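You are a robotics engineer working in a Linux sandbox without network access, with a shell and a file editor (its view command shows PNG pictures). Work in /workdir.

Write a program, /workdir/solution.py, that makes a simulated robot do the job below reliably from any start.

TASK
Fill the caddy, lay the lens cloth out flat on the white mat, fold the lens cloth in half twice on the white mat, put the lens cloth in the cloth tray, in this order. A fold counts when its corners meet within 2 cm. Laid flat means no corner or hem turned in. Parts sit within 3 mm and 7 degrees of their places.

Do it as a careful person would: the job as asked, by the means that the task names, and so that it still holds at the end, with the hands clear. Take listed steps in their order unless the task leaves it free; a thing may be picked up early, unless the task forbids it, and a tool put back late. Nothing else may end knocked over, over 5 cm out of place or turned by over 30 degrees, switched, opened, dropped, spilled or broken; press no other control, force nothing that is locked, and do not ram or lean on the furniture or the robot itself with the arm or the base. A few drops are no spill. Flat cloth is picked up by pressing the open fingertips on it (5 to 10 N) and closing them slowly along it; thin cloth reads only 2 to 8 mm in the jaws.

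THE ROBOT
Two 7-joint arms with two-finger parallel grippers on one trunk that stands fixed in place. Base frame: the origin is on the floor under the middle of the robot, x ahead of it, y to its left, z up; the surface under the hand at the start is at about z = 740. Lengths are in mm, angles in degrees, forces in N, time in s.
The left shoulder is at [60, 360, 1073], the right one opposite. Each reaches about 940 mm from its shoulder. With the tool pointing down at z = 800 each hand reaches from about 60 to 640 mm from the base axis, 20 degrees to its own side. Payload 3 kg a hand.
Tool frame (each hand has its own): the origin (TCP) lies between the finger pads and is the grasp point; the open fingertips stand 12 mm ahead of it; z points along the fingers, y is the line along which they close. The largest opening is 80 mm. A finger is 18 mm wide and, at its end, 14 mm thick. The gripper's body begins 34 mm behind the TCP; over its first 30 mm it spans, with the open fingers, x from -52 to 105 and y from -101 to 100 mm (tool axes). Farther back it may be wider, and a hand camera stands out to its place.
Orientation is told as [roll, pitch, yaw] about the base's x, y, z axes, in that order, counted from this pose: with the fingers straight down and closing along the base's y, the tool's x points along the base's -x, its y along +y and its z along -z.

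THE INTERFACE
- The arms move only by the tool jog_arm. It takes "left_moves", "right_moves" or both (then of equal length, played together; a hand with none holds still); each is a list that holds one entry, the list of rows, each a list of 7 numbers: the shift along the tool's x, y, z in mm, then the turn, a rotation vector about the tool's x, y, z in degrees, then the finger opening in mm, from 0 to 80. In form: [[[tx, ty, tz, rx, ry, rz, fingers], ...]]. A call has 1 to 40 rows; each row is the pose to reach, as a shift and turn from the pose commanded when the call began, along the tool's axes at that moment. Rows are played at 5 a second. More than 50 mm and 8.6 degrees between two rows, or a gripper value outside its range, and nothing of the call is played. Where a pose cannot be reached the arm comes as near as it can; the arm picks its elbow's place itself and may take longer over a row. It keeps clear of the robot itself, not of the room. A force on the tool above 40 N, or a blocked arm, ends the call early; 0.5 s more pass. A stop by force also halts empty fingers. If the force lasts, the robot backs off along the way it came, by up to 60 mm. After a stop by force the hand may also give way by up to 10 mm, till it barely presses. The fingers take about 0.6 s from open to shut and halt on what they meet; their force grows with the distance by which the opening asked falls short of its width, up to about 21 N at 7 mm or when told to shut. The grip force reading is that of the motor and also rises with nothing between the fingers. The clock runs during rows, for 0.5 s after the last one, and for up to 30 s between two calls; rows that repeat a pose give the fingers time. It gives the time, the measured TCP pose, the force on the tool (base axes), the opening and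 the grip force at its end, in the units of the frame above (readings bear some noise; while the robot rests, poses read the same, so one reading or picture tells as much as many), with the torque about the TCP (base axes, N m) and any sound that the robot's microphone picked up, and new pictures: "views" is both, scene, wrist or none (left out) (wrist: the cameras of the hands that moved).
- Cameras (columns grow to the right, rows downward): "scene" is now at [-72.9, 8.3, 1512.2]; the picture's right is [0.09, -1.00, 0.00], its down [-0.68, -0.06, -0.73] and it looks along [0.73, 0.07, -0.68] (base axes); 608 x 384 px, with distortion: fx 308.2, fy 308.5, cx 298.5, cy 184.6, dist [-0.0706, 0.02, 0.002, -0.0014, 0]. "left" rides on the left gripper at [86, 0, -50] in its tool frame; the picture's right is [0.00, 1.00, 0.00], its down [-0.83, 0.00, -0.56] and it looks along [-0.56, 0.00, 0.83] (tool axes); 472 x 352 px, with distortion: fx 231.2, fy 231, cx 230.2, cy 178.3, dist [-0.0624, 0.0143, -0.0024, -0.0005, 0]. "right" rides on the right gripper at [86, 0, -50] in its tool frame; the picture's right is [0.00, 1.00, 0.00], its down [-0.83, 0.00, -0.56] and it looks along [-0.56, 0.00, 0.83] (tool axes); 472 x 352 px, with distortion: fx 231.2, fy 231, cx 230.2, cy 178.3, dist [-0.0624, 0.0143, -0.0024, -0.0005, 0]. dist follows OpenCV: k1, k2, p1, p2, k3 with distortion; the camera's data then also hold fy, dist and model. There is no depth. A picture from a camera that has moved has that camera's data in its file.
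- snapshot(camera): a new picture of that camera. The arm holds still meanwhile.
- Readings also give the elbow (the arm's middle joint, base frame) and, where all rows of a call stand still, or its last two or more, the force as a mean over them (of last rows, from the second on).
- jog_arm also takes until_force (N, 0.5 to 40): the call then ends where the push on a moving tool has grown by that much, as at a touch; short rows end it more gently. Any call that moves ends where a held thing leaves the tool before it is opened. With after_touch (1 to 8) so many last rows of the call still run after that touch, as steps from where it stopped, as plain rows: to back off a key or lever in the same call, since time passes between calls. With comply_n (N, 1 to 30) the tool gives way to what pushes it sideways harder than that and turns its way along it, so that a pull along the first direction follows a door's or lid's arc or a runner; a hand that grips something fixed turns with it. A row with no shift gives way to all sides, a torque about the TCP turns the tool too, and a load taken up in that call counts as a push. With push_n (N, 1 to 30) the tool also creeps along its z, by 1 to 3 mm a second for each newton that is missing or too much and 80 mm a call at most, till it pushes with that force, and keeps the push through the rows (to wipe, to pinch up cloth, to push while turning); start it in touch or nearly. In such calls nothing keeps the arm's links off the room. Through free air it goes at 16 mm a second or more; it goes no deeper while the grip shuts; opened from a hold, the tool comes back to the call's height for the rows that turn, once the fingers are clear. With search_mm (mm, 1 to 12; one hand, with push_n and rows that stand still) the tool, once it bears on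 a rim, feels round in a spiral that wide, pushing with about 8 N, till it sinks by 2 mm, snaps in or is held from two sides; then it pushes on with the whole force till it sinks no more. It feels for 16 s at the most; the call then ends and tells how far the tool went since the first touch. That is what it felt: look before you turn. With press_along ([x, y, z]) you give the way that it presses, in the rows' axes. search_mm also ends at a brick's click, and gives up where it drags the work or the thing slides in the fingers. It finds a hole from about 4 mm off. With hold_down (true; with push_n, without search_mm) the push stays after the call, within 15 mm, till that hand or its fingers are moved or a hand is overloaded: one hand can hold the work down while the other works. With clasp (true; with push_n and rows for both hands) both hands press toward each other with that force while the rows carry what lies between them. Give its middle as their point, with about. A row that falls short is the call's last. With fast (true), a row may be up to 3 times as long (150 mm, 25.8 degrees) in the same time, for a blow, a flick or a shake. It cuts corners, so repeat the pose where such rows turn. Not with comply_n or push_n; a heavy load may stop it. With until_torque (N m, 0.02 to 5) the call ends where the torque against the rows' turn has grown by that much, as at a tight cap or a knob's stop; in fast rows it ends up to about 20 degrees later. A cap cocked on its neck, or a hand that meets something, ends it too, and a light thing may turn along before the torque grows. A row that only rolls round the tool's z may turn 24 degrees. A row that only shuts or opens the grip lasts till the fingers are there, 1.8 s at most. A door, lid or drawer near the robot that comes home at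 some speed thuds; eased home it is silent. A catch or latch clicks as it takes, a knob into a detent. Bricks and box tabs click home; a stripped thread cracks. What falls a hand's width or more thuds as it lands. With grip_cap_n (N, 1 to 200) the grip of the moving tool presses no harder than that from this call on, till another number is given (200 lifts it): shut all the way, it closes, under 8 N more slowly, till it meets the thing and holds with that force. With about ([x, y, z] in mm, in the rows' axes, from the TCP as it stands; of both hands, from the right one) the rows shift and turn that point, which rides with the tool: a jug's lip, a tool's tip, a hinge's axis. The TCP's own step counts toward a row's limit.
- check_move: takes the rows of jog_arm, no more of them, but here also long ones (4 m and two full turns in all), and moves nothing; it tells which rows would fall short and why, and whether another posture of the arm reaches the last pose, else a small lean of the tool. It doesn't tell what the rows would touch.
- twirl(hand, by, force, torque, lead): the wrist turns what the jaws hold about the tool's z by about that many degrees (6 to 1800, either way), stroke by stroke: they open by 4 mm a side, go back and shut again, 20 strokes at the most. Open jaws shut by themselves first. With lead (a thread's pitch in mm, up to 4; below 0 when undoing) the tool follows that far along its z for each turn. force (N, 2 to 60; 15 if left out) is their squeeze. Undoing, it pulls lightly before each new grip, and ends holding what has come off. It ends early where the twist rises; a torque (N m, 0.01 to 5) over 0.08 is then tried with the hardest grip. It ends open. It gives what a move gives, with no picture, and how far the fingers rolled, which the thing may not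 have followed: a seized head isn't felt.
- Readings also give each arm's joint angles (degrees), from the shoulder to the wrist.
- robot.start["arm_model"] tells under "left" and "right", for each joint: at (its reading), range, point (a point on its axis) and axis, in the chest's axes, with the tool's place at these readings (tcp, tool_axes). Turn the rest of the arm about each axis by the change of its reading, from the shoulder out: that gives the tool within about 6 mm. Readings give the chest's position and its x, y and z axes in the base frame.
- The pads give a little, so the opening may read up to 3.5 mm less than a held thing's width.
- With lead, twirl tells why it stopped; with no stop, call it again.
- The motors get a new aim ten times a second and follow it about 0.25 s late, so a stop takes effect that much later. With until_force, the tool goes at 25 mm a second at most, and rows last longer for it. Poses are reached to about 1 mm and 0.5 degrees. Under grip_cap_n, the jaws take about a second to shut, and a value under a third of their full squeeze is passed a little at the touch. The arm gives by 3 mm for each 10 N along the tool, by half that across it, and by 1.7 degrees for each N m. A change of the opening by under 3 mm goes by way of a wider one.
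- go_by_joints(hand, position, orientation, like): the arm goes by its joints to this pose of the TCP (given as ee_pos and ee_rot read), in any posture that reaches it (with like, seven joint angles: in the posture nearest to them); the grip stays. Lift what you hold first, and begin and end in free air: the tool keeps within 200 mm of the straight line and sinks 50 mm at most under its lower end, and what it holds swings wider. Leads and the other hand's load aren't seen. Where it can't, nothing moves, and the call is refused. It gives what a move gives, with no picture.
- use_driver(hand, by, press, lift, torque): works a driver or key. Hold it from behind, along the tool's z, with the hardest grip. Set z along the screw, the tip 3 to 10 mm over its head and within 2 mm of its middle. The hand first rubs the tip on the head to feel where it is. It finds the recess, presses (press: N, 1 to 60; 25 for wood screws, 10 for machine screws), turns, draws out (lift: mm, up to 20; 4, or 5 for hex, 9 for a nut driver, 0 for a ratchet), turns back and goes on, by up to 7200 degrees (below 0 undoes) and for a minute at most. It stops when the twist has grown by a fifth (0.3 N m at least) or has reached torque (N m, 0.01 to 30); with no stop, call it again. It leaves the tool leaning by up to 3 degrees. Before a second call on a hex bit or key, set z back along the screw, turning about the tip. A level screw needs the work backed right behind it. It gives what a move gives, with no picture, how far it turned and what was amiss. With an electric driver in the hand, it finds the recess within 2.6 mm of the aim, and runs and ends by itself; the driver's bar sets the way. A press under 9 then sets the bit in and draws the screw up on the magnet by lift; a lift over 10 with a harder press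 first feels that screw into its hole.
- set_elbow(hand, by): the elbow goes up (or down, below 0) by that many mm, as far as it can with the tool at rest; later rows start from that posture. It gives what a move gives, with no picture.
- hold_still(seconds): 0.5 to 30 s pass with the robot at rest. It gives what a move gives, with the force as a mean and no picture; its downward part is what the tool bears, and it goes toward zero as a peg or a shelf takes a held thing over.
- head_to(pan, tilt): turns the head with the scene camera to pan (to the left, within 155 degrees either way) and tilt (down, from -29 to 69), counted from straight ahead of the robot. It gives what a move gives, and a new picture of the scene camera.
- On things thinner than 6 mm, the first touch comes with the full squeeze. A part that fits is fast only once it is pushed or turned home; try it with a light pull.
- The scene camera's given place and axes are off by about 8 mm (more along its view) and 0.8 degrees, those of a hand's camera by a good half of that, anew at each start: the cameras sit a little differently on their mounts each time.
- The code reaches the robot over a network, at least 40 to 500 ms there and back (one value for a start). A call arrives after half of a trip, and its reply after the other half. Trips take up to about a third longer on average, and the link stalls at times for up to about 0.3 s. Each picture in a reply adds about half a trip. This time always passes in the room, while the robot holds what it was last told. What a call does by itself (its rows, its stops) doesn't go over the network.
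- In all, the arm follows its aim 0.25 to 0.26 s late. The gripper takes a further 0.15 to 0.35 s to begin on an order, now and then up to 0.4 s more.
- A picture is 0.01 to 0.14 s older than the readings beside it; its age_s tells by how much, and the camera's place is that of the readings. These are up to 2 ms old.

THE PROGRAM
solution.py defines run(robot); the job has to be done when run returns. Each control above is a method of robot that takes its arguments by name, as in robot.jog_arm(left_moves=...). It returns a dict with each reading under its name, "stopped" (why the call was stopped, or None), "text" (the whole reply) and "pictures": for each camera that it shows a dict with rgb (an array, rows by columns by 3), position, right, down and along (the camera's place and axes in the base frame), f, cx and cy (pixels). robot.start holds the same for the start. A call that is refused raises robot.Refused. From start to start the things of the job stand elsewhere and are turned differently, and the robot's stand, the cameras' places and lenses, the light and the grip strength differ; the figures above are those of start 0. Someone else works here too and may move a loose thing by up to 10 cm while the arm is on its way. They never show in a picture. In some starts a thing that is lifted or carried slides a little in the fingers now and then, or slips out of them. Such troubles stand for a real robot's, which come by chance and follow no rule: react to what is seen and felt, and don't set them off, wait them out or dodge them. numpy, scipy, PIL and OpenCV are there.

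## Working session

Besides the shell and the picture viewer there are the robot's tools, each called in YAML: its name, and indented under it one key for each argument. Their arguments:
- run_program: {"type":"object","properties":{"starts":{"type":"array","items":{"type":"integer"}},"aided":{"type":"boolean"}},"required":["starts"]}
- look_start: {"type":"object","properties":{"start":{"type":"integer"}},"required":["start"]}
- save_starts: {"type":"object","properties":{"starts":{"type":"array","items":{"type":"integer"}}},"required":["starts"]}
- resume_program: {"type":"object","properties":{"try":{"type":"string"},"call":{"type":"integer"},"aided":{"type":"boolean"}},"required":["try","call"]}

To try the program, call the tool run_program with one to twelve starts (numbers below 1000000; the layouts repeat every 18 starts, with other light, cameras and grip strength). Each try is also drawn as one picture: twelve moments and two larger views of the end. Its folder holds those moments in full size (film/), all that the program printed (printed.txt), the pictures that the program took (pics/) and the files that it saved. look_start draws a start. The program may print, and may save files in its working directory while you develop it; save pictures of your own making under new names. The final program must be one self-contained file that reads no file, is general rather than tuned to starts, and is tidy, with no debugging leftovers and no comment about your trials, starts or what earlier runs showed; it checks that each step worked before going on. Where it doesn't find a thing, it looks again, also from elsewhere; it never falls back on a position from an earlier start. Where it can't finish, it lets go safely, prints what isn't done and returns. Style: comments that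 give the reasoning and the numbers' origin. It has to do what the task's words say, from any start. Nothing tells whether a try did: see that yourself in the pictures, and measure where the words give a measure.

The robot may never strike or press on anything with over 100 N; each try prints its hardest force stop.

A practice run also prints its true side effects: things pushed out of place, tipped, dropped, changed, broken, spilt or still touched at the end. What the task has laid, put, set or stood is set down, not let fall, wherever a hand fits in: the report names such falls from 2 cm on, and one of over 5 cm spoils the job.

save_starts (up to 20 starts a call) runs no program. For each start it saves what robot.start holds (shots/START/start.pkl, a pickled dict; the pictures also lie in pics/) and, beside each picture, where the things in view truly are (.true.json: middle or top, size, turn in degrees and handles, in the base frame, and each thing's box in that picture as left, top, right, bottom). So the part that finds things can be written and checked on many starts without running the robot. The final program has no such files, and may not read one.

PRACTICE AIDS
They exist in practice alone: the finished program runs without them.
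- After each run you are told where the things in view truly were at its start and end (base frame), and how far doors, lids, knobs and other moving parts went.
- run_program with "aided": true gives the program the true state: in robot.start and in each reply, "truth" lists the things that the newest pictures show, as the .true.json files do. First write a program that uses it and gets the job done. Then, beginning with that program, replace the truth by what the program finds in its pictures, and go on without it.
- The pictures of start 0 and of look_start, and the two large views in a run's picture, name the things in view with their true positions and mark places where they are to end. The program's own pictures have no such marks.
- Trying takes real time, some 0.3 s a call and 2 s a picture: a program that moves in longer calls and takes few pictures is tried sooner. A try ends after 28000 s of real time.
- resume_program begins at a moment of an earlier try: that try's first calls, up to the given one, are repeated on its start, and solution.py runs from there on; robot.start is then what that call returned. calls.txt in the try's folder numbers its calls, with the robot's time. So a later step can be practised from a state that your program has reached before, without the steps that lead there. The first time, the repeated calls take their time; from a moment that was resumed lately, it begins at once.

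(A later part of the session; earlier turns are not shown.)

```bash
cd /workdir; cat src/20_view.py src/30_mat.py src/50_bench.py
```

```text
# ------------------------------------------------------------------------------------------- pictures

TABLE = 740.0           # the task's figure for the work surface
MAT_TOP = TABLE + 2.0
HAND_CAMERA = np.array([86.0, 0.0, -50.0])      # the task's figures, in the tool's axes

# Hue, its tolerance, least and most saturation, least and most brightness, with the mat as white. The hues were
# read from pictures of the things; they stay within 3 degrees under all lights.
COLOURS = {
    "red": (3, 12, 0.45, 1, 0.15, 9), "orange": (29, 8, 0.55, 1, 0.2, 9), "yellow": (47, 9, 0.42, 1, 0.16, 9),
    "green": (136, 20, 0.27, 1, 0.14, 0.7), "blue": (218, 12, 0.42, 1, 0.22, 9), "dark": (0, 180, 0, 1, 0.01, 0.3),
    "white": (0, 180, 0, 0.14, 0.4, 9), "grey": (0, 180, 0, 0.11, 0.2, 9), "table": (138, 40, 0.12, 0.4, 0.2, 9),
}


def is_colour(rgb, name):
    hsv = cv2.cvtColor(np.ascontiguousarray(rgb, np.float32).reshape(-1, 1, 3), cv2.COLOR_RGB2HSV)
    hue, saturation, brightness = np.moveaxis(hsv.reshape(np.shape(rgb)), -1, 0)
    middle, tolerance, pale, rich, dim, bright = COLOURS[name]
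    return ((abs(wrap(hue - middle)) <= tolerance) & (pale <= saturation) & (saturation <= rich)
            & (dim <= brightness) & (brightness <= bright))


class View:
    """A picture with its camera. mounts[name] is that camera's true place on its mount: a shift and a turn
    in the camera's own axes, found by calibrate(). whites[name] is how that camera shows the white mat."""

    def __init__(self, name, picture, mounts, whites, tool=None, opening=80.0):
        self.name, self.mounts, self.whites = name, mounts, whites
        self.tool, self.opening, self.masks = tool, opening, {}
        self.raw = np.asarray(picture["rgb"], np.float32)
        self.size = self.raw.shape[1::-1]
        self.given_place = np.array(picture["position"], float)
        # A hand camera's place is told with a standing error of up to 1 mm, which the resting tool's reading lacks.
        if tool is not None and dist(tool[:3] + axes(tool) @ HAND_CAMERA, self.given_place) < 2.5:
            self.given_place = tool[:3] + axes(tool) @ HAND_CAMERA
        given = np.array([picture["right"], picture["down"], picture["along"]], float).T
        self.given_axes = Rotation.from_matrix(given).as_matrix()
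        self.focal = np.array([picture["f"], picture.get("fy", picture["f"])], float)
        self.centre = np.array([picture["cx"], picture["cy"]], float)
        self.lens = np.array(picture.get("dist", np.zeros(5)), float)

    @property
    def place(self):
        return self.given_place + self.given_axes @ self.mounts[self.name][:3]

    @property
    def axes(self):
        return self.given_axes @ Rotation.from_rotvec(self.mounts[self.name][3:], degrees=True).as_matrix()

    @property
    def rgb(self):
        """Colours with the mat's white as 1, which takes out the camera's cast and brightness."""
        return self.raw / self.whites[self.name]

    def mask(self, colour):
        """1 where the picture has that colour. "clear" is where the hand's own fingers hide nothing."""
        if colour not in self.masks:
            found = self._clear() if colour == "clear" else is_colour(self.rgb, colour)
            self.masks[colour] = found.astype(np.float32)
        return self.masks[colour]

    def _clear(self):
        clear = np.zeros(self.raw.shape[:2], np.uint8)
        clear[2:-2, 2:-2] = 1
        for sign, (near, far) in itertools.product((-1, 1), zip(FINGER, FINGER[1:])) if self.tool is not None else ():
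            block = [(x, sign * (self.opening / 2 + y), z) for z, half, inner, outer in (near, far)
                     for x in (-half - 1, half + 1) for y in (inner - 1, outer + 1)]
            corners = self.pixels(self.tool[:3] + np.array(block) @ axes(self.tool).T)
            cv2.fillConvexPoly(clear, cv2.convexHull(np.round(corners[corners[:, 0] > -999]).astype(np.int32)), 0)
        return clear

    def pixels(self, points):
        """Where points show; those behind the camera or far outside its field go to (-1000, -1000)."""
        q = (np.asarray(points, float) - self.place) @ self.axes
        x, y = (q[..., i] / np.maximum(q[..., 2], 1e-3) for i in (0, 1))
        r2 = x * x + y * y
        seen = (q[..., 2] > 1) & (r2 < 3.0)
        x, y, r2 = x * seen, y * seen, r2 * seen
        k1, k2, p1, p2, k3 = self.lens
        gain = 1 + r2 * (k1 + r2 * (k2 + r2 * k3))
        bent = np.stack([x * gain + 2 * p1 * x * y + p2 * (r2 + 2 * x * x),
                         y * gain + 2 * p2 * x * y + p1 * (r2 + 2 * y * y)], -1)
        return np.where(seen[..., None], bent * self.focal + self.centre, -1000.0)

    def rays(self, pixels):
        pixels = np.asarray(pixels, float)
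        flat = cv2.undistortPointsIter(((pixels - self.centre) / self.focal).reshape(-1, 1, 2), np.eye(3), self.lens,
                                       None, None, (cv2.TERM_CRITERIA_COUNT, 20, 0)).reshape(-1, 2)
        return (np.c_[flat, np.ones(len(flat))] @ self.axes.T).reshape(pixels.shape[:-1] + (3,))

    def on_plane(self, pixels, z):
        rays = self.rays(pixels)
        return self.place + rays * ((z - self.place[2]) / rays[..., 2:])

    def inside(self, pixels, margin=1.0):
        return np.all((pixels >= margin) & (pixels <= np.array(self.size) - 1 - margin), -1)


def sample(image, pixels):
    """Values of an image between its pixels; 0 outside it."""
    flat = np.asarray(pixels, np.float32).reshape(-1, 2)
    width = 1000        # OpenCV takes maps of under 32767 rows and columns
    padded = np.zeros(((len(flat) // width + 1) * width, 2), np.float32)
    padded[:len(flat)] = flat
    out = cv2.remap(np.asarray(image, np.float32), padded.reshape(-1, width, 2), None, cv2.INTER_LINEAR)
    return out.reshape((-1,) + image.shape[2:])[:len(flat)].reshape(np.shape(pixels)[:-1] + image.shape[2:])


def lifted(xy, z):
    xy = np.asarray(xy, float)
    return np.concatenate([xy, np.broadcast_to(z, xy.shape[:-1])[..., None]], -1)


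class Grid:
    """A map of the table: rows along x, columns along y."""

    def __init__(self, low, high, cell):
        self.low, self.cell = np.array(low, float), cell
        self.xy = np.stack(np.meshgrid(np.arange(low[0], high[0], cell), np.arange(low[1], high[1], cell),
                                       indexing="ij"), -1)

    def place(self, row_column):
        return self.low + np.asarray(row_column, float) * self.cell

    def value(self, image, xy):
        return sample(image, ((np.asarray(xy) - self.low) / self.cell)[..., ::-1])

    def of(self, view, image, z=MAT_TOP):
        return sample(image, view.pixels(lifted(self.xy, z)))

    def share(self, views, colour, z=MAT_TOP):
        """In what share of the pictures that show a place it has that colour; 0 where none shows it."""
        hits, shown = 0.0, 0.0
        for view in views:
            pixels = view.pixels(lifted(self.xy, z))
            hits += sample(view.mask(colour) * view.mask("clear"), pixels)
            shown += sample(view.mask("clear"), pixels)
        return hits / np.maximum(shown, 1)

    def mean_at(self, image, offsets):
        """For each place, the mean of the map at these offsets from it."""
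        cells = np.round(np.asarray(offsets) / self.cell).astype(int)
        size = np.abs(cells).max()
        kernel = np.zeros((2 * size + 1,) * 2, np.float32)
        np.add.at(kernel, tuple((cells + size).T), 1 / len(cells))
        return cv2.filter2D(image.astype(np.float32), -1, kernel, borderType=cv2.BORDER_REPLICATE)

    def peak(self, image):
        return float(image.max()), self.place(np.unravel_index(image.argmax(), image.shape))


def turned(points, degrees):
    """Points, flat or in space, turned about the vertical."""
    points = np.array(points, float)
    points[..., :2] = points[..., :2] @ np.array([heading(degrees), heading(degrees + 90)])
    return points


def spread(*spans):
    """All combinations of the steps; each span is (most, step) and runs from -most to most."""
    return np.array(list(itertools.product(*[np.arange(-most, most + step / 2, step) for most, step in spans])))


# ------------------------------------------------------------------ the mat, the cameras and the tray

MAT_SIDE = 340.0        # as measured in the hand cameras' pictures; calibrate() fits it anew


class Square:
    """A square on the table: its middle, the turn of its sides and their length."""

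    def __init__(self, middle, turn, side):
        self.middle, self.turn, self.side = np.array(middle[:2], float), float(turn), float(side)

    def at(self, ahead, left):
        return self.middle + np.multiply.outer(ahead, heading(self.turn)) + np.multiply.outer(
            left, heading(self.turn + 90))

    def local(self, xy):
        return (np.asarray(xy)[..., :2] - self.middle) @ np.array([heading(self.turn), heading(self.turn + 90)]).T

    def beyond(self, xy):
        """How far points lie outside the square; below 0 they are inside."""
        return np.abs(self.local(xy)).max(-1) - self.side / 2


def find_mat(views):
    """The bright square with green table all round it, roughly; None if the pictures show none."""
    grid = Grid((350, -900), (1150, 900), 5.0)
    shown = sum(grid.of(v, v.mask("clear")) for v in views)
    # Red tells the mat from the table whatever the cast is: the table has under half of the mat's red.
    red = sum(grid.of(v, np.log(v.raw[..., 0] + 10) * v.mask("clear")) for v in views) / np.maximum(shown, 1)
    along = np.arange(-150, 151, 15)
    red[shown < 0.9] = np.median(red[shown >= 0.9])
    best = (0.25, None)
    for turn in range(-45, 45, 5):
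        steps = []
        for out in heading(turn + 90 * np.arange(4)).T:
            edge = out * MAT_SIDE / 2 + np.outer(along, left_of(out))
            steps.append(grid.mean_at(red, edge - 14 * out) - grid.mean_at(red, edge + 14 * out))
        score, middle = grid.peak((np.min(steps, 0) + np.mean(steps, 0)) / 2 * (shown > 0.9))
        if score > best[0]:
            best = (score, Square(middle, turn, MAT_SIDE))
    return best[1]


def mat_white(views, mat):
    """The colour of the bare mat: the bright half of what the pictures show of it."""
    spots = mat.at(*np.meshgrid(*[np.linspace(-140, 140, 15)] * 2)).reshape(-1, 2)
    colours = np.concatenate([sample(v.raw, v.pixels(lifted(spots, MAT_TOP))) for v in views])
    colours = colours[colours.min(1) > 0]
    return np.median(colours[colours.min(1) >= np.median(colours.min(1))], 0)


def mat_edge_points(view, mat, reach):
    """Where the picture goes from mat to table, sought within reach of the mat's supposed edges.
    Gives (side, pixel, mm per pixel, height of the edge) for each find."""
    found, rgb = [], view.rgb
    for side in range(4):
        out = heading(mat.turn + 90 * side)
        edge = mat.middle + out * mat.side / 2
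        # Seen from outside, the mat's thin flank shows as part of it.
        z = MAT_TOP - 1.0 * ((view.place[:2] - edge) @ out > 0)
        for along in np.linspace(-0.47, 0.47, 32) * mat.side:
            spot = edge + along * left_of(out)
            ends = view.pixels(lifted([spot, spot + out], z))
            if not view.inside(ends, 2).all():
                continue
            scale = 1 / dist(*ends)
            # Four samples a pixel; the step from mat to table is spread over 2.5 pixels either way.
            span, across = 10, np.arange(-reach - 3 * scale, reach + 3 * scale, scale / 4)
            pixels = view.pixels(lifted(spot + np.outer(across, out), z))
            colours = sample(rgb, pixels)
            fall = -np.gradient(ndimage.gaussian_filter1d(colours[:, 0], 2))
            peak = int(np.argmax(fall))
            if not view.inside(pixels).all() or not span <= peak < len(across) - span:
                continue
            inner, outer = colours[peak - span], colours[peak + span]
            if inner.min() > 0.65 and is_colour(outer, "table") and outer[0] < 0.7 * inner[0]:
                weights = np.maximum(fall[peak - span:peak + span + 1] - 0.2 * fall[peak], 0)
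                found.append((side, weights @ pixels[peak - span:peak + span + 1] / weights.sum(), scale, z))
    return found


def calibrate(views, rough):
    """Fits the mat and the cameras' places on their mounts so that all pictures agree about the mat's edges.

    A hand camera's error turns with the hand while the mat stays, so pictures at different yaw tell them apart.
    rough[name] is where that camera seems to show the mat. Gives the mat, or None if the fit is poor.
    """
    mounts, names = views[0].mounts, sorted({v.name for v in views})
    # The task's figures for how far the cameras are off, as the prior.
    doubt = np.concatenate([[10, 10, 14, 0.8, 0.8, 0.8] if n == "scene" else [5, 5, 7, 0.5, 0.5, 0.5] for n in names])

    def apply(x):
        for i, name in enumerate(names):
            mounts[name] = x[4 + 6 * i:10 + 6 * i]
        return Square(x[:2], x[2], x[3])

    def misfit(x, finds):
        square, errors = apply(x), []
        for view, (sides, pixels, scales, heights) in finds:
            offsets = view.on_plane(pixels, heights[:, None])[:, :2] - square.middle
            errors.append((np.sum(offsets * heading(square.turn + 90 * sides).T, 1) - square.side / 2) / scales)
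        return np.concatenate(errors + [0.3 * x[4:] / doubt, [0.1 * (x[3] - MAT_SIDE)]])

    x = np.concatenate([[*rough["left"].middle, rough["left"].turn, MAT_SIDE], np.zeros(len(doubt))])
    for reach in (25, 12, 6, 4):
        mat = apply(x)
        finds = [(v, mat_edge_points(v, rough[v.name] if reach > 20 else mat, reach)) for v in views]
        finds = [(v, [np.array(column) for column in zip(*f)]) for v, f in finds if len(f) > 8]
        if len(finds) < len(views) - 1:
            break
        fit = least_squares(misfit, x, args=(finds,), loss="soft_l1", f_scale=0.3, x_scale="jac", max_nfev=40)
        x = fit.x
    else:
        # Good fits leave a tenth of a pixel, and no camera much farther off than the task says.
        if np.median(np.abs(fit.fun)) < 0.4 and np.all(np.abs(x[4:]) < 4 * doubt):
            return apply(x)
    apply(0 * x)
    return None


TRAY_SIDE, TRAY_FLOOR, TRAY_RIM = 190.0, TABLE + 4.0, TABLE + 20.0      # as measured in the pictures


def find_tray(views):
    """The blue square, to a few mm; None if the pictures show none."""
    grid = Grid((500, -800), (1150, 800), 4.0)
    blue = grid.share(views, "blue", TRAY_RIM - 6)
    edge = np.concatenate([turned(np.c_[np.ones(17), np.linspace(-0.8, 0.8, 17)], a) for a in range(0, 360, 90)])
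    fits = [(*grid.peak(grid.mean_at(blue, turned(edge * (TRAY_SIDE / 2 - 6), a))
                        - grid.mean_at(blue, turned(edge * (TRAY_SIDE / 2 + 12), a))), a) for a in range(-45, 45, 2)]
    score, middle, turn = max(fits, key=lambda f: f[0])
    return Square(middle, turn, TRAY_SIDE) if score > 0.45 else None


# ------------------------------------------------------------------------------------------ the bench

class Bench:
    """What all steps share: the arms, the cameras, the mat and the tray."""

    def __init__(self, robot):
        self.robot, self.arms = robot, Arms(robot)
        self.mounts = {name: np.zeros(6) for name in (*HANDS, "scene")}
        self.whites = {name: np.full(3, 200.0) for name in self.mounts}
        self.mat, self.tray, self.first_views = None, None, []

    def look(self, name):
        picture = self.robot.snapshot(camera=name)["pictures"][name]
        hand = (self.arms.measured(name), self.arms.width(name)) if name in HANDS else ()
        return View(name, picture, self.mounts, self.whites, *hand)

    def rest_pose(self, hand):
        """Beside the table's front corner, where the arm hides nothing from the head."""
        return pose((400, 650 * SIDE[hand]), 1050)

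    def park(self, *hands):
        self.arms.move({h: [at_height(self.arms.aim[h], max(self.arms.aim[h][2], 950)), self.rest_pose(h)]
                        for h in hands})

    def ground(self, xy):
        return MAT_TOP if self.mat.beyond(xy) < 0 else TABLE

    def survey(self):
        """Finds the mat, and learns from it where the cameras truly sit and how they show white."""
        self.arms.move({h: [(self.rest_pose(h), 80)] for h in HANDS})
        for head in (None, (0, 43), (30, 43), (-30, 43)):
            if head:
                self.robot.head_to(pan=head[0], tilt=head[1])
            scene = self.look("scene")
            from_head = find_mat([scene])
            if from_head is None:
                continue
            views = [scene] + self.mat_views(from_head)
            from_hands = find_mat(views[1:])
            if from_hands is not None:
                for name in self.whites:
                    self.whites[name] = mat_white([v for v in views if v.name == name], from_hands)
                self.mat = calibrate(views, {"scene": from_head, "left": from_hands, "right": from_hands})
                self.tray = find_tray(views)
                if self.mat is not None and self.tray is not None:
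                    self.first_views = views
                    return
            self.park(*HANDS)
        raise Trouble("the white mat and the tray were not found")

    def mat_views(self, mat):
        """Each hand looks at the mat from its side and from the front; the left, which needs the finest aim for
        the caddy, looks across it the other way too."""
        def over(hand, ahead, aside, z, yaw):
            return within_reach(hand, pose(mat.middle + [ahead, aside * SIDE[hand]], z, yaw * SIDE[hand]))

        views = []
        for place in ((-80, 190, 970, -90), (-140, 220, 1000, 0)):
            self.arms.move({h: [over(h, *place)] for h in HANDS}, rest=4)
            views += [self.look(h) for h in HANDS]
        across = over("left", -50, 40, 960, 75 + azimuth(outward("left", mat.middle)))
        self.arms.move({"left": [across], "right": [self.rest_pose("right")]}, rest=4)
        return views + [self.look("left")]
```

```bash
cd /workdir; cat src/70_sheet.py src/80_cloth.py
```

```text
# ------------------------------------------------------------------------------------ seeing the cloth

CLOTH_SIDE = 280.0      # as measured on the cloth lying flat
CLOTH_TOP = MAT_TOP + 2.0


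class Shape:
    """The cloth's outline on the table: what all the pictures that show a place agree to be yellow."""

    def __init__(self, views, z=CLOTH_TOP):
        self.grid = Grid((400, -800), (1080, 800), 2.0)
        yellow, self.shown = np.ones(self.grid.xy.shape[:2]), np.zeros(self.grid.xy.shape[:2], bool)
        for view in views:
            pixels = view.pixels(lifted(self.grid.xy, z))
            shown = sample(view.mask("clear"), pixels) > 0.99
            yellow[shown] = np.minimum(yellow, sample(view.mask("yellow"), pixels))[shown]
            self.shown |= shown
        mask = ndimage.binary_opening(ndimage.gaussian_filter(yellow * self.shown, 0.7) > 0.5)
        labels, count = ndimage.label(mask)
        self.mask = ndimage.binary_fill_holes(labels == 1 + np.argmax(np.bincount(labels.ravel(), minlength=2)[1:]))
        self.points = self.grid.xy[self.mask]
        self.area = len(self.points) * self.grid.cell ** 2
        self.depth = ndimage.distance_transform_edt(self.mask) * self.grid.cell
        rings, _ = cv2.findContours(self.mask.astype(np.uint8), cv2.RETR_EXTERNAL, cv2.CHAIN_APPROX_NONE)
        self.rim = self.grid.place(rings[0][:, 0, ::-1]) if rings else np.zeros((0, 2))

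    def corners(self):
        """The outline's sharp points: their places, the ways into the cloth from them and their angles."""
        radius = 40.0
        disc = spread((radius, 2), (radius, 2))
        disc = disc[np.linalg.norm(disc, axis=1) <= radius]
        filled = self.grid.value(self.mask, self.rim[:, None] + disc)
        angles = 360 * filled.mean(1)
        sharpest = ndimage.minimum_filter1d(angles, 25, mode="wrap")
        found = []
        for i in np.flatnonzero((angles == sharpest) & (angles < 150)):
            if all(dist(self.rim[i], other[0]) > 20 for other in found):
                found.append((self.rim[i], unit(filled[i] @ disc), angles[i]))
        return found

    def hems(self):
        """Pairs of square corners with a whole side of the cloth between them, best first: the left corner, the
        right one and the way into the cloth."""
        found = []
        for (a, into_a, angle_a), (b, into_b, angle_b) in itertools.combinations(self.corners(), 2):
            along = unit(b - a)
            inward = left_of(along) * np.sign(left_of(along) @ (into_a + into_b))
            skew = max(abs(wrap(azimuth(into) - azimuth(inward + way))) for into, way in ((into_a, along), (into_b, -along)))
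            outside = np.max((a - self.rim) @ inward)
            # In turn: the side's length, the corners' angles, their directions, and cloth beyond the hem.
            flaws = np.array([abs(dist(a, b) - CLOTH_SIDE) / 35, max(abs(angle_a - 98), abs(angle_b - 98)) / 30,
                              skew / 28, outside / 25])
            if flaws.max() < 1:
                found.append((flaws.sum(), *((a, b) if a[1] > b[1] else (b, a)), inward))
        return [f[1:] for f in sorted(found, key=lambda f: f[0])]

    def box(self):
        """The smallest rectangle round the outline: its middle, the turn of its sides, and its size along them."""
        turn = wrap(cv2.minAreaRect(self.rim.astype(np.float32))[2], 90)
        local = turned(self.rim, -turn)
        return turned((local.min(0) + local.max(0)) / 2, turn), turn, np.ptp(local, axis=0) + self.grid.cell


def hanging_tip(views, top):
    """The lowest point of the cloth that hangs from top, and the cloth's middle 20 above that; None if there is none.

    Space that any picture shows to be free of yellow is carved away. What stays is close to the cloth round its
    lowest point, if one camera is about level with that.
    """
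    cell = 3.0
    space = top[:3] + spread((150, cell), (150, cell))[:, None] @ np.eye(3)[:2] + np.outer(
        np.arange(-60, TABLE - top[2], -cell), [0, 0, 1])
    kept, shown = np.ones(space.shape[:2], bool), np.zeros(space.shape[:2])
    for view in views:
        pixels = view.pixels(space[kept])
        clear = sample(view.mask("clear"), pixels) > 0.99
        shown[kept] += clear
        kept[kept] = ~clear | (sample(ndimage.maximum_filter(view.mask("yellow"), 3), pixels) > 0.3)
    side = int(np.sqrt(len(space)))
    labels, count = ndimage.label((kept & (shown >= 2)).reshape(side, side, -1), np.ones((3, 3, 3)))
    sizes = np.bincount(labels.ravel(), minlength=2)[1:]
    if sizes.max() < 100:
        return None
    cloth = space[labels.reshape(kept.shape) == 1 + sizes.argmax()]
    low = np.sort(cloth[:, 2])[3]
    tip = cloth[cloth[:, 2] <= low + cell].mean(0)
    slice_ = cloth[(abs(cloth[:, 2] - low - 20) < 7) & (np.linalg.norm(cloth - tip, axis=1) < 45)]
    return tip, slice_.mean(0) if len(slice_) else tip

# --------------------------------------------------------------------------------- handling the cloth

class Mishap(Exception):
    """A try that has come to nothing. The cloth is put down and taken as it then lies."""


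class Handling:
    """The moves that all work on the cloth is made of."""

    TOUCH = CLOTH_TOP + TIP     # the TCP's height when the fingertips rest on the cloth
    BITE = 48.0                 # the opening for a pinch; under 44 the cloth does not rise between the fingers
    INSET = (42.0, 18.0)        # a pinch this far from two hems has both fingertips wholly on the cloth
    DRAW = 36.0                 # how far the hand moves on while it undoes a pinch

    def __init__(self, bench):
        self.bench, self.arms, self.mat = bench, bench.arms, bench.mat
        self.holding = set()

    def carry(self, ways, **options):
        """Plays a move that has to run to its end, with the cloth still in the hands that hold it."""
        done = self.arms.move(ways, **options)
        self.check(done)

    def check(self, done=True):
        # Shut jaws read up to 1, one layer of cloth 1.5 or more.
        empty = {h for h in self.holding if self.arms.width(h) < 1.2}
        self.holding -= empty
        if empty or not done:
            raise Mishap("the cloth is not in the fingers" if empty else self.arms.reply["stopped"])

    def facing(self, middle, gap, z, tilt=0.0):
        """Poses gap apart across the table, with each camera on the outside, where there is room for it."""
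        return {h: within_reach(h, pose(middle + np.array([0, SIDE[h] * gap / 2]), z, -90 * SIDE[h], (0, -tilt * SIDE[h])))
                for h in HANDS}

    def together(self, *stations, **options):
        self.carry({h: [s[h] for s in stations] for h in stations[0]}, **options)

    def pinch(self, takes, opening=BITE, force=7.5):
        """Presses the open fingertips on the cloth and closes them slowly along it."""
        self.together({h: (at_height(p, 860), opening) for h, p in takes.items()},
                      {h: shifted(p, z=8) for h, p in takes.items()}, step=40)
        openings = [opening] * 6 + list(np.arange(opening - 4, 0, -4)) + [0, 0, 0]
        done = self.arms.play({h: [(self.arms.aim[h], w) for w in openings] for h in takes}, push_n=force)
        self.holding |= set(takes)
        self.check(done)

    def release(self, hands, opening=BITE, rise=110.0):
        self.holding -= set(hands)
        self.arms.grip({h: opening for h in hands}, rows=2)
        self.arms.move({h: [shifted(self.arms.aim[h], z=rise)] for h in hands}, step=30)

    def smooth_out(self, hands, outward_way, opening=BITE + 8, force=4.0):
        """Undoes a pinch on the mat. The hand moves on as it opens, so the inner fingertip keeps the cloth taut
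        while the outer one draws the pleat out."""
        arms = self.arms
        self.holding -= set(hands)
        starts = {h: at_height(arms.aim[h], self.TOUCH + 4) for h in hands}
        arms.move({h: [starts[h]] for h in hands}, step=10)
        shares = [0, 0, 0, *np.linspace(0, 1, 12)[1:], 1]
        arms.play({h: [(shifted(starts[h], *(share * self.DRAW * outward_way)), share * opening) for share in shares]
                   for h in hands}, push_n=force)
        arms.move({h: [shifted(arms.aim[h], z=110)] for h in hands}, step=30)

    def drag(self, starts, ends, force=4.0):
        """Presses the shut fingertips on the cloth and slides it along. They move the top layer alone."""
        arms = self.arms
        self.together({h: (at_height(p, max(arms.aim[h][2], 800)), 0) for h, p in starts.items()},
                      {h: shifted(p, z=30) for h, p in starts.items()}, {h: shifted(p, z=5) for h, p in starts.items()})
        count = int(max(dist(starts[h][:2], ends[h][:2]) for h in starts) / 8) + 2
        shares = [0] * 5 + list(np.linspace(0, 1, count)[1:]) + [1]
        self.check(arms.play({h: [(arms.aim[h] + share * (ends[h] - starts[h]), 0) for share in shares] for h in starts},
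                             push_n=force))
        self.together({h: shifted(arms.aim[h], z=50) for h in starts}, step=25)

    def stretch(self, most):
        """Draws the hands apart till the cloth between them is taut, and gives their distance then."""
        left, right = (self.arms.aim[h] for h in HANDS)
        step = unit(left[:3] - right[:3]) * (most - dist(left[:3], right[:3])) / 2
        taut = not self.arms.move({"left": [shifted(left, *step)], "right": [shifted(right, *-step)]},
                                  step=2.5, until_force=2.5)
        self.check()
        return dist(*(self.arms.aim[h][:3] for h in HANDS)) if taut else np.inf

    def lay_toward(self, gap, depth, end):
        """Lays the hanging cloth down while drawing it toward the robot. Its lower edge has to meet the mat at a
        flat angle, or it would be rolled under."""
        stations = [(depth + 50, depth + 40), (depth + 50, depth + 8), (depth - 10, depth - 25), (25, 45), (0, 24)]
        self.together(*[self.facing(end + [x, 0], gap, MAT_TOP + z, 8) for x, z in stations], step=30, rest=1)

    def view_from_above(self, hand, xy, yaw=0.0):
        """The camera stands 340 over the table, and 300 either way round xy shows clear of the fingers."""
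        spot = within_reach(hand, pose(xy - 90 * heading(yaw), 1030, yaw))
        ways = {hand: [at_height(self.arms.aim[hand], max(self.arms.aim[hand][2], 900)), (spot, 80)]}
        if not self.holding:
            other = OTHER[hand]
            ways[other] = [at_height(self.arms.aim[other], max(self.arms.aim[other][2], 900)),
                           (pose((480, xy[1] + 380 * SIDE[other]), 1030, -20 * SIDE[other]), 80)]
        self.carry(ways, rest=2)
        return self.bench.look(hand)

    def see(self, xy):
        hand = "right" if xy[1] < 0 else "left"
        return Shape([self.view_from_above(hand, xy)])


class Spreading(Handling):
    """Lays the cloth out flat.

    The lowest point of a hanging cloth is a corner, and the lowest point under that one is the opposite corner. Held
    by both, the cloth is laid down as a triangle, whose tip is a neighbour of either. Hung from two neighbours it
    opens out. A corner taken in the air may be twisted, so the cloth is laid once more by the two free ones.
    """

    def __init__(self, bench):
        super().__init__(bench)
        # Between the shoulders, but over the mat's side of the tray and the caddy, should the cloth slip.
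        self.spot = np.array([self.mat.middle[0] - 60, np.clip(0, self.mat.middle[1] - 130, self.mat.middle[1] + 50)])
        # On the mat with 5 and 8 to spare, as near to both arms as can be.
        room = (self.mat.side - CLOTH_SIDE) / 2
        self.place = self.mat.middle + [5 - room, np.clip(-self.mat.middle[1], 8 - room, room - 8)]

    def gather(self, shape):
        """Takes hold of the cloth where it is broadest, away from the table's edge. Gives the hand."""
        x = shape.grid.xy[..., 0]
        _, xy = shape.grid.peak((np.minimum(shape.depth, 40) + x / 50) * (shape.depth > 0))
        hand = "right" if xy[1] < 60 else "left"
        self.pinch({hand: within_reach(hand, pose(xy, self.TOUCH + 4, -90 * SIDE[hand]))}, opening=72, force=5)
        self.carry({hand: [shifted(self.arms.aim[hand], z=80)]}, step=15)
        return hand

    def take_lowest(self, holder):
        """The other hand takes the lowest point from the side; both end level with each other."""
        arms, hand = self.arms, OTHER[holder]
        top = within_reach(holder, pose(self.spot, 1200, -90 * SIDE[holder]))
        yaw = azimuth(outward(hand, self.spot)) - 25 * SIDE[hand]

        def aside(point, back, across=0.0):
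            # Leaning by 60 the camera looks level, and the palm passes the cloth above the tip.
            return pose(point[:2] - back * heading(yaw) + across * SIDE[hand] * heading(yaw + 90), point[2], yaw,
                        60 * heading(yaw))

        middle = lifted(self.spot, 980)
        self.carry({holder: [at_height(arms.aim[holder], 1170), top],
                    hand: [(at_height(arms.aim[hand], max(arms.aim[hand][2], 1000)), 80), aside(middle, 190, 130)]}, rest=4)
        views = [self.bench.look(hand)]
        self.carry({hand: [aside(middle, 200, -30)]}, rest=2)
        for last in (False, True):
            views.append(self.bench.look(hand))
            found = hanging_tip(views, top)
            if found is None or found[0][2] < 815:
                raise Mishap("the hanging cloth's tip was not seen")
            grip = found[1]
            if not last:
                self.carry({hand: [aside(grip + [0, 0, 25], 130)]}, rest=2)
        self.carry({hand: [aside(grip, 70), aside(grip, -2)]}, step=25, rest=1)
        arms.grip({hand: 0}, rows=2)
        self.holding.add(hand)
        self.check()
        # On an arc, so that the hands keep their distance.
        gap = np.clip(dist(top[:3], grip) - 25, 170, 320)
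        ends = self.facing(self.spot, gap, 1120, 10)
        vias = {h: (arms.aim[h] + ends[h]) / 2 for h in HANDS}
        between = vias[hand][:3] - vias[holder][:3]
        wider = unit(between) * (gap - np.linalg.norm(between)) / 2
        self.together({hand: shifted(vias[hand], *wider), holder: shifted(vias[holder], *-wider)}, ends, step=35)

    def drop_end(self, hand):
        self.holding.discard(hand)
        self.arms.grip({hand: 80}, rows=2)
        self.carry({hand: [shifted(self.arms.aim[hand], y=110 * SIDE[hand], z=20)]})

    def hold_diagonal(self, holder):
        """Gives the distance between the grips."""
        self.take_lowest(holder)
        for _ in range(3):
            self.drop_end(holder)
            holder = OTHER[holder]
            self.take_lowest(holder)
            gap = self.stretch(410)
            if 335 < gap < np.inf:
                return gap
        raise Mishap("no two opposite corners were found")

    def hold_neighbours(self, gap):
        """From the diagonal hold: lays the triangle, and the right hand changes over to the upper layer's tip."""
        middle = np.array([self.mat.middle[0] - 180, self.place[1] - 10])
        self.lay_toward(gap - 6, 205, middle)
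        self.release(["right"])
        shape = Shape([self.view_from_above("right", middle + [90, -20], 80)])
        if shape.area < 0.3 * CLOTH_SIDE ** 2:
            raise Mishap("the cloth does not lie as a triangle")
        tip = shape.rim[shape.rim[:, 0] > shape.rim[:, 0].max() - 5].mean(0)
        to_left, to_right = (unit(middle + [0, SIDE[h] * gap / 2] - tip) for h in HANDS)
        take = pose(tip + 50 * to_right + 30 * to_left, self.TOUCH, azimuth(to_left))
        self.pinch({"right": within_reach("right", take)})
        self.together(self.facing(middle + [80, 40], 200, 900, 10), self.facing(middle + [130, 0], 200, 1110, 10), step=30)
        gap = self.stretch(300)
        if gap == np.inf:
            raise Mishap("the hands do not hold one hem")
        return gap

    def take_hem(self, left, right, inward):
        """Pinches the two corners of a hem and lifts the cloth clear. Gives the distance between the grips."""
        along = unit(right - left)
        takes = {h: pose(corner + self.INSET[0] * inward + self.INSET[1] * SIDE[h] * along, self.TOUCH,
                         -90 * SIDE[h] + wrap(azimuth(along) + 90)) for h, corner in zip(HANDS, (left, right))}
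        self.pinch({h: within_reach(h, p, 8) for h, p in takes.items()})
        gap = dist(*(p[:2] for p in takes.values()))
        self.together({h: shifted(self.arms.aim[h], *(40 * inward), 80) for h in HANDS}, step=20)
        self.together(self.facing(self.place - [40, 0], gap, 1060), step=35, rest=2)
        return gap

    def lay_away(self, gap):
        depth, end = CLOTH_SIDE - self.INSET[0], self.place + [CLOTH_SIDE / 2 - self.INSET[0], 0]
        stations = [(depth + 45, depth + 40), (depth + 45, depth + 8), (depth - 15, depth - 25), (15, 60), (0, 45), (0, 22)]
        self.together(*[self.facing(end - [x, 0], gap, MAT_TOP + z) for x, z in stations], step=25, rest=1)
```

```bash
cd /workdir; for f in dev/xs.py dev/x3.py dev/x5.py dev/x6.py dev/x17.py dev/x18.py dev/x19.py; do echo "#### $f"; cat $f; done
```

```text
#### dev/xs.py
def pair(mid,ang,gap,z,tilt=8.):
    d=heading(ang)
    return {h:within_reach(h,pose(np.asarray(mid)+SIDE[h]*d*gap/2,z,ang-180*(h=='left'),-tilt*SIDE[h]*d),8) for h in HANDS}
def sync(A):
    for h in HANDS: A.aim[h]=A.measured(h)
def lay(f,ang,gap,depth,end,way,tilt=8):
    st=[(depth+50,depth+40),(depth+50,depth+8),(depth-10,depth-25),(25,45),(0,24)]
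    f.together(*[pair(end-a*way,ang,gap,MAT_TOP+z,tilt) for a,z in st],step=30,rest=1)
def shovel(f,hand,edge,inward,opening=64.,force=12,lean=.5,out=7,yaw=None,still=1.0):
    A=f.arms
    take=within_reach(hand,pose(edge+(opening/2-out)*inward,f.TOUCH,wrap(azimuth(inward)+90,180) if yaw is None else yaw,lean*inward),8)
    f.together({hand:(at_height(take,810),opening)},step=40,rest=1); A.aim[hand]=A.measured(hand)
    f.together({hand:shifted(take,z=7)},step=40)
    ws=[opening]*6+list(np.arange(opening-4,0,-4))+[0,0,0]
    p=A.aim[hand]; lag=[opening]+ws[:-1]
    done=A.play({hand:[(p+[*(inward*(opening-l)/2*still),0,0,0,0],w) for w,l in zip(ws,lag)]},push_n=force)
    f.holding.add(hand); log('shovel',fmt(A.measured(hand)),A.width(hand)); f.check(done)
    return A.measured(hand)
def unpress(f,hand,z=12):
    A=f.arms; f.carry({hand:[shifted(A.aim[hand],z=z)]},rest=1); A.aim[hand]=A.measured(hand)
def on_edge(xy,z,yaw,lean):
    """pose whose fingertips' lowest edge is at xy,z"""
    p=pose(xy,z,yaw,lean); R=axes(p); side=-np.sign(np.round(R[2,0],2))
    return shifted(p,*-(R@[9*side,0,TIP]))
def down_of(p): return [float(v) for v in axes(p).T@[0,0,-1]]
def press(f,hand,force,rows=6):
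    A=f.arms; A.play({hand:[(A.aim[hand],A.opening[hand])]*rows},push_n=force,press_along=down_of(A.aim[hand]))
def close_both(f,opening,hands=HANDS):
    A=f.arms; ws=list(np.arange(opening-4,0,-4))+[0,0,0]
    done=A.play({h:[(A.aim[h],w) for w in ws] for h in hands}); f.holding|=set(hands)
    if not done: done=A.grip({h:0 for h in hands},rows=2)
    log('closed',*[f'{h[0]} {fmt(A.measured(h))} w{A.width(h)} F{A.reply[h+"_force"]}' for h in hands]); f.check(done)
def tow_pose(xy,z,ang,lean,roll=0):
    """right hand; ang = the way that the crease faces"""
    return on_edge(xy,z,ang+270,lean*heading(ang+90)-roll*heading(ang))
def shovel2(f,edge,ang,lean,opening=46.,force=7,roll=2.,out=6,hand='right',still=1.0):
    A=f.arms; inward=-heading(ang); xy=edge+(opening/2-out)*inward
    f.together({hand:(tow_pose(xy,800,ang,lean,roll),opening)},{hand:tow_pose(xy,752,ang,lean,roll)},step=40,rest=1); A.aim[hand]=A.measured(hand)
    ws=[opening]*7+list(np.arange(opening-4,0,-4))+[0,0,0]
    p=A.aim[hand]; lag=[opening]+ws[:-1]
    done=A.play({hand:[(p+[*(inward*(opening-l)/2*still),0,0,0,0],w) for w,l in zip(ws,lag)]},push_n=force,press_along=down_of(p))
    f.holding.add(hand); log('shovel',fmt(A.measured(hand)),A.width(hand)); f.check(done)
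    return xy+inward*opening/2*still
def tow_path(G,a0,E,a1,k0=40,k1=150,l=55):
    t=np.linspace(0,1,200)[:,None]; P=(1-t)**3*G+3*t*(1-t)**2*(G+k0*heading(a0))+3*t*t*(1-t)*(E-k1*heading(a1))+t**3*E
    tail=G-l*heading(a0); out=[]; s=0; last=G
    for p in P:
        tail=p-l*unit(p-tail); s+=dist(p,last); last=p; out.append((p,azimuth(p-tail),s))
    return out
def corners_log(b,tag,ang=90,hand='left'):
    v=View.__new__(View); r=b.robot.snapshot(camera=hand); t=truth_of(r,'lens cloth')
    if not t: log(tag,'no truth'); return
    c=np.array(t['own_corners'],float); l=turned(c[:,:2]-c[:,:2].mean(0),-ang)
    log(tag,'along',l[:,0].round().astype(int).tolist(),'across',l[:,1].round().astype(int).tolist(),'z',c[:,2].astype(int).tolist(),'max',round(cdist(c,c).max()),'top',t['top_z'],'at',c[:,:2].mean(0).round())
#### dev/x3.py
def run(robot):
    b=begin(robot); A=b.arms
    try:
        b.survey(); Filling(b).run(); log('filled',_CLOCK); b.cloth_log=1
        c=Spreading(b); xy=Shape(b.first_views).points.mean(0)
        for t in range(3):
            s=c.see(xy); xy=s.points.mean(0)
            try: h=c.gather(s); break
            except Mishap as e: log('mishap',e); A.move({k:[(at_height(A.aim[k],1000),80)] for k in HANDS})
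        gap=c.hold_diagonal(h); gap=c.hold_neighbours(gap); b.look('scene')
        c.lay_toward(gap-4,255,np.array([545,c.place[1]])); c.release(HANDS)
        s=c.see(c.place); desc(s)
        far=[h for h in s.hems() if h[2][0]<-0.5]
        if not far: raise Mishap('no far hem')
        gap=c.take_hem(*far[0]); b.look('scene'); c.lay_away(gap); log('laid',_CLOCK); c.release(HANDS)
        s=c.see(c.place); desc(s); print('laid')
    except (Trouble,Mishap) as e: print('TROUBLE',e)
    finally: save_all(b); print(round(time.time()-_T0))
#### dev/x5.py
def run(robot):
    b=begin(robot); A=b.arms; restore(b)
    try:
        c=Spreading(b); f=Folding(b)
        c.release(HANDS); s=c.see(c.place); desc(s)
        st={'left':pose((607,180),c.TOUCH,-90),'right':pose((623,-58),c.TOUCH,90)}
        c.drag(st,{'left':pose((545,205),c.TOUCH,-90),'right':pose((545,-33),c.TOUCH,90)})
        s=c.see(c.place-[40,0]); desc(s); log('drag1',_CLOCK)
        m,t,z=s.box()
        st={h:within_reach(h,pose(m+(z[0]/2-18)*heading(t)+SIDE[h]*(z[1]/2-20)*heading(t+90),c.TOUCH,-90*SIDE[h])) for h in HANDS}
        en={h:within_reach(h,pose(c.place+[122,SIDE[h]*120],c.TOUCH,-90*SIDE[h])) for h in HANDS}
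        c.drag(st,en)
        s=c.see(c.place); desc(s); log('drag2',_CLOCK)
    except (Trouble,Mishap) as e: print('TROUBLE',e)
    finally: save_all(b); print(round(time.time()-_T0))
#### dev/x6.py
def run(robot):
    b=begin(robot); A=b.arms; restore(b)
    try:
        f=Folding(b)
        s=Shape([b.look('left')]); desc(s)
        middle, turn, size = s.box()
        gap = size[1] - 2 * 22
        f.pinch({h: within_reach(h, pose(middle + SIDE[h] * gap / 2 * heading(turn + 90), f.TOUCH, turn - 90 * SIDE[h]), 8) for h in HANDS},opening=62)
        b.look('scene')
        f.together({h: shifted(A.aim[h], z=170) for h in HANDS}, step=25,rest=2); b.look('scene'); b.look('left')
        f.lay_toward(gap, 130, np.array([b.mat.middle[0] - 110, middle[1]])); b.look('left')
        f.release(HANDS, 40)
        s=f.see(b.mat.middle-[50,0]); desc(s); log('fold1',_CLOCK)
        A.go("right",(pose((690,-170),860,90,(0,15)),80),rest=2); b.look("right")
    except (Trouble,Mishap) as e: print('TROUBLE',e); b.look('left'); b.look('right')
    finally: save_all(b); print(round(time.time()-_T0))
#### dev/x17.py
def run(robot):
    b=begin(robot); A=b.arms; restore(b)
    try:
        f=Folding(b)
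        s=Shape([b.look('left')]); middle, turn, size = s.box(); u=heading(turn); v=heading(turn+90)
        near,far=-70,69
        L=lambda a,z,y=0,t=14: on_edge(middle+a*u+y*v,z,turn-180,-t*u)
        R=lambda a,z,y=0: on_edge(middle+a*u+y*v,z,turn+180,38*u)
        f.together({'left':(L(far+10,900,0,1),62),'right':(R(near+4,900),62)},{'left':L(far+10,749,0,1),'right':R(near+4,750)},rest=1)
        sync(A); press(f,'right',7.5)
        p=A.aim['left']; e=p-L(far+10,749,0,1)
        rows=[p]*6+[L(far+10-k,749,0,1)+e for k in (4,8,12,16,16)]+[L(far-6,749,0,t)+e for t in (4,7,10,14,14,14)]
        A.play({'left':[(q,62) for q in rows]},push_n=6); b.look('left'); b.look('right')
        log('pressed',A.reply['left_force'],A.reply['right_force'])
        close_both(f,62); b.look('left'); b.look('right')
        f.together({h: shifted(A.aim[h], z=50) for h in HANDS}, step=15,rest=2); sync(A); b.look('left')
        f.together({h: shifted(A.aim[h], z=120) for h in HANDS}, step=20,rest=3); b.look('left'); log('hang',_CLOCK)
        st=[(180,170),(180,138),(120,105),(25,45),(0,24)]
        f.together(*[{'left':L(far-6,730+z,a-70),'right':R(near+4,730+z,a-70)} for a,z in st],step=30,rest=1); b.look('left')
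        f.release(HANDS, 40)
        s=f.see(middle); desc(s); log('fold2',_CLOCK)
    except (Trouble,Mishap) as e: print('TROUBLE',e); b.look('left'); b.look('right')
    finally: save_all(b); print(round(time.time()-_T0))
#### dev/x18.py
def run(robot):
    b=begin(robot); A=b.arms; restore(b)
    try:
        f=Folding(b); f.holding=set(HANDS); A.aim['left'][3]=-180+wrap(A.aim['left'][3]+180); A.aim['right'][3]=180+wrap(A.aim['right'][3]-180)
        u=np.array([1.,0]); x0=588; ye=30
        def P(a,z,t=0,g=0):
            o={}
            for h,x,yaw,l in (('left',x0+129+g,-180,-14),('right',x0,180,38)):
                o[h]=tipped(on_edge((x,ye+a),MAT_TOP+z,yaw,l*u),np.array([x,ye+a,MAT_TOP+z]),np.array([0,-1.]),t)
            return o
        base=[(180,158,0),(180,126,0),(120,93,0),(25,33,0),(0,10,0)]
        tilt=[(180,158,22),(180,126,22),(120,93,22),(25,33,8),(0,10,0)]
        long_=[(220,150,22),(220,122,22),(140,92,22),(70,40,10),(40,20,3),(0,10,0)]
        for name,st,g in (('base',base,0),('tilt',tilt,0),('long',long_,0),('base+3',base,3),('tilt+3',tilt,3),('long+3',long_,3)):
            f.together(P(*st[0],g),step=25,turn=4,rest=4); corners_log(b,name+' hang')
            f.together(*[P(*s,g) for s in st[1:]],step=20,turn=4,rest=1); corners_log(b,name+' laid'); b.look('left')
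            f.together(P(40,80),P(120,165),step=25)
    except (Trouble,Mishap) as e: print('TROUBLE',e); b.look('left'); b.look('right')
    finally: save_all(b); print(round(time.time()-_T0))
#### dev/x19.py
K=dict(opening=46,force=7,roll=2.0,out=6); LEAN=28
def run(robot):
    b=begin(robot); A=b.arms; restore(b)
    try:
        f=Folding(b); hand='right'; A.aim['left'][3]=wrap(A.aim['left'][3]); 
        s=Shape([b.look('left')]); middle, turn, size = s.box(); u=heading(turn); v=heading(turn+90)
        band=abs((s.points-middle)@u)<12; edge=middle+(np.min((s.points[band]-middle)@v)-1)*v+8*u; log(fmt(edge))
        f.together({'left':(pose((620,240),1000,-70,(10,-20)),80),'right':(pose((600,-150),950,180),80)},rest=2)
        G=shovel2(f,edge,turn-90,LEAN,**K); b.look(hand); unpress(f,hand)
        T=np.array([851.,-208]); E=T+[0,-30]
        path=tow_path(G,turn-90,E,-90); S=path[-1][2]
        hz=lambda s: np.interp(s,[0,40,S-230,S-170,S-70,S-10,S],[750,765,765,790,790,760,756])
        st=[]; nxt=10
        for p,a,s in path:
            if s>=nxt or s==S: st.append((s,tow_pose(p,hz(s),a,LEAN))); nxt+=12
        for lo,hi in ((0,S-220),(S-220,S-110),(S-110,S+1)):
            f.carry({hand:[q for s,q in st if lo<s<=hi]},step=25,turn=6); b.look(hand)
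        f.holding=set(); a=path[-1][1]
        A.play({hand:[(tow_pose(E+d*heading(a),756,a,LEAN),w) for d,w in ((0,8),(0,16),(4,24),(9,30),(14,34),(18,34),(18,34))]}); b.look(hand)
        f.together({hand:shifted(A.aim[hand],z=80)}); f.together({hand:(within_reach(hand,pose(T-[100,0],1000,180)),80)},rest=1); b.look(hand); log('tray',_CLOCK)
    except (Trouble,Mishap) as e: print('TROUBLE',e); b.look('left'); b.look('right')
    finally: save_all(b); print(round(time.time()-_T0))
```

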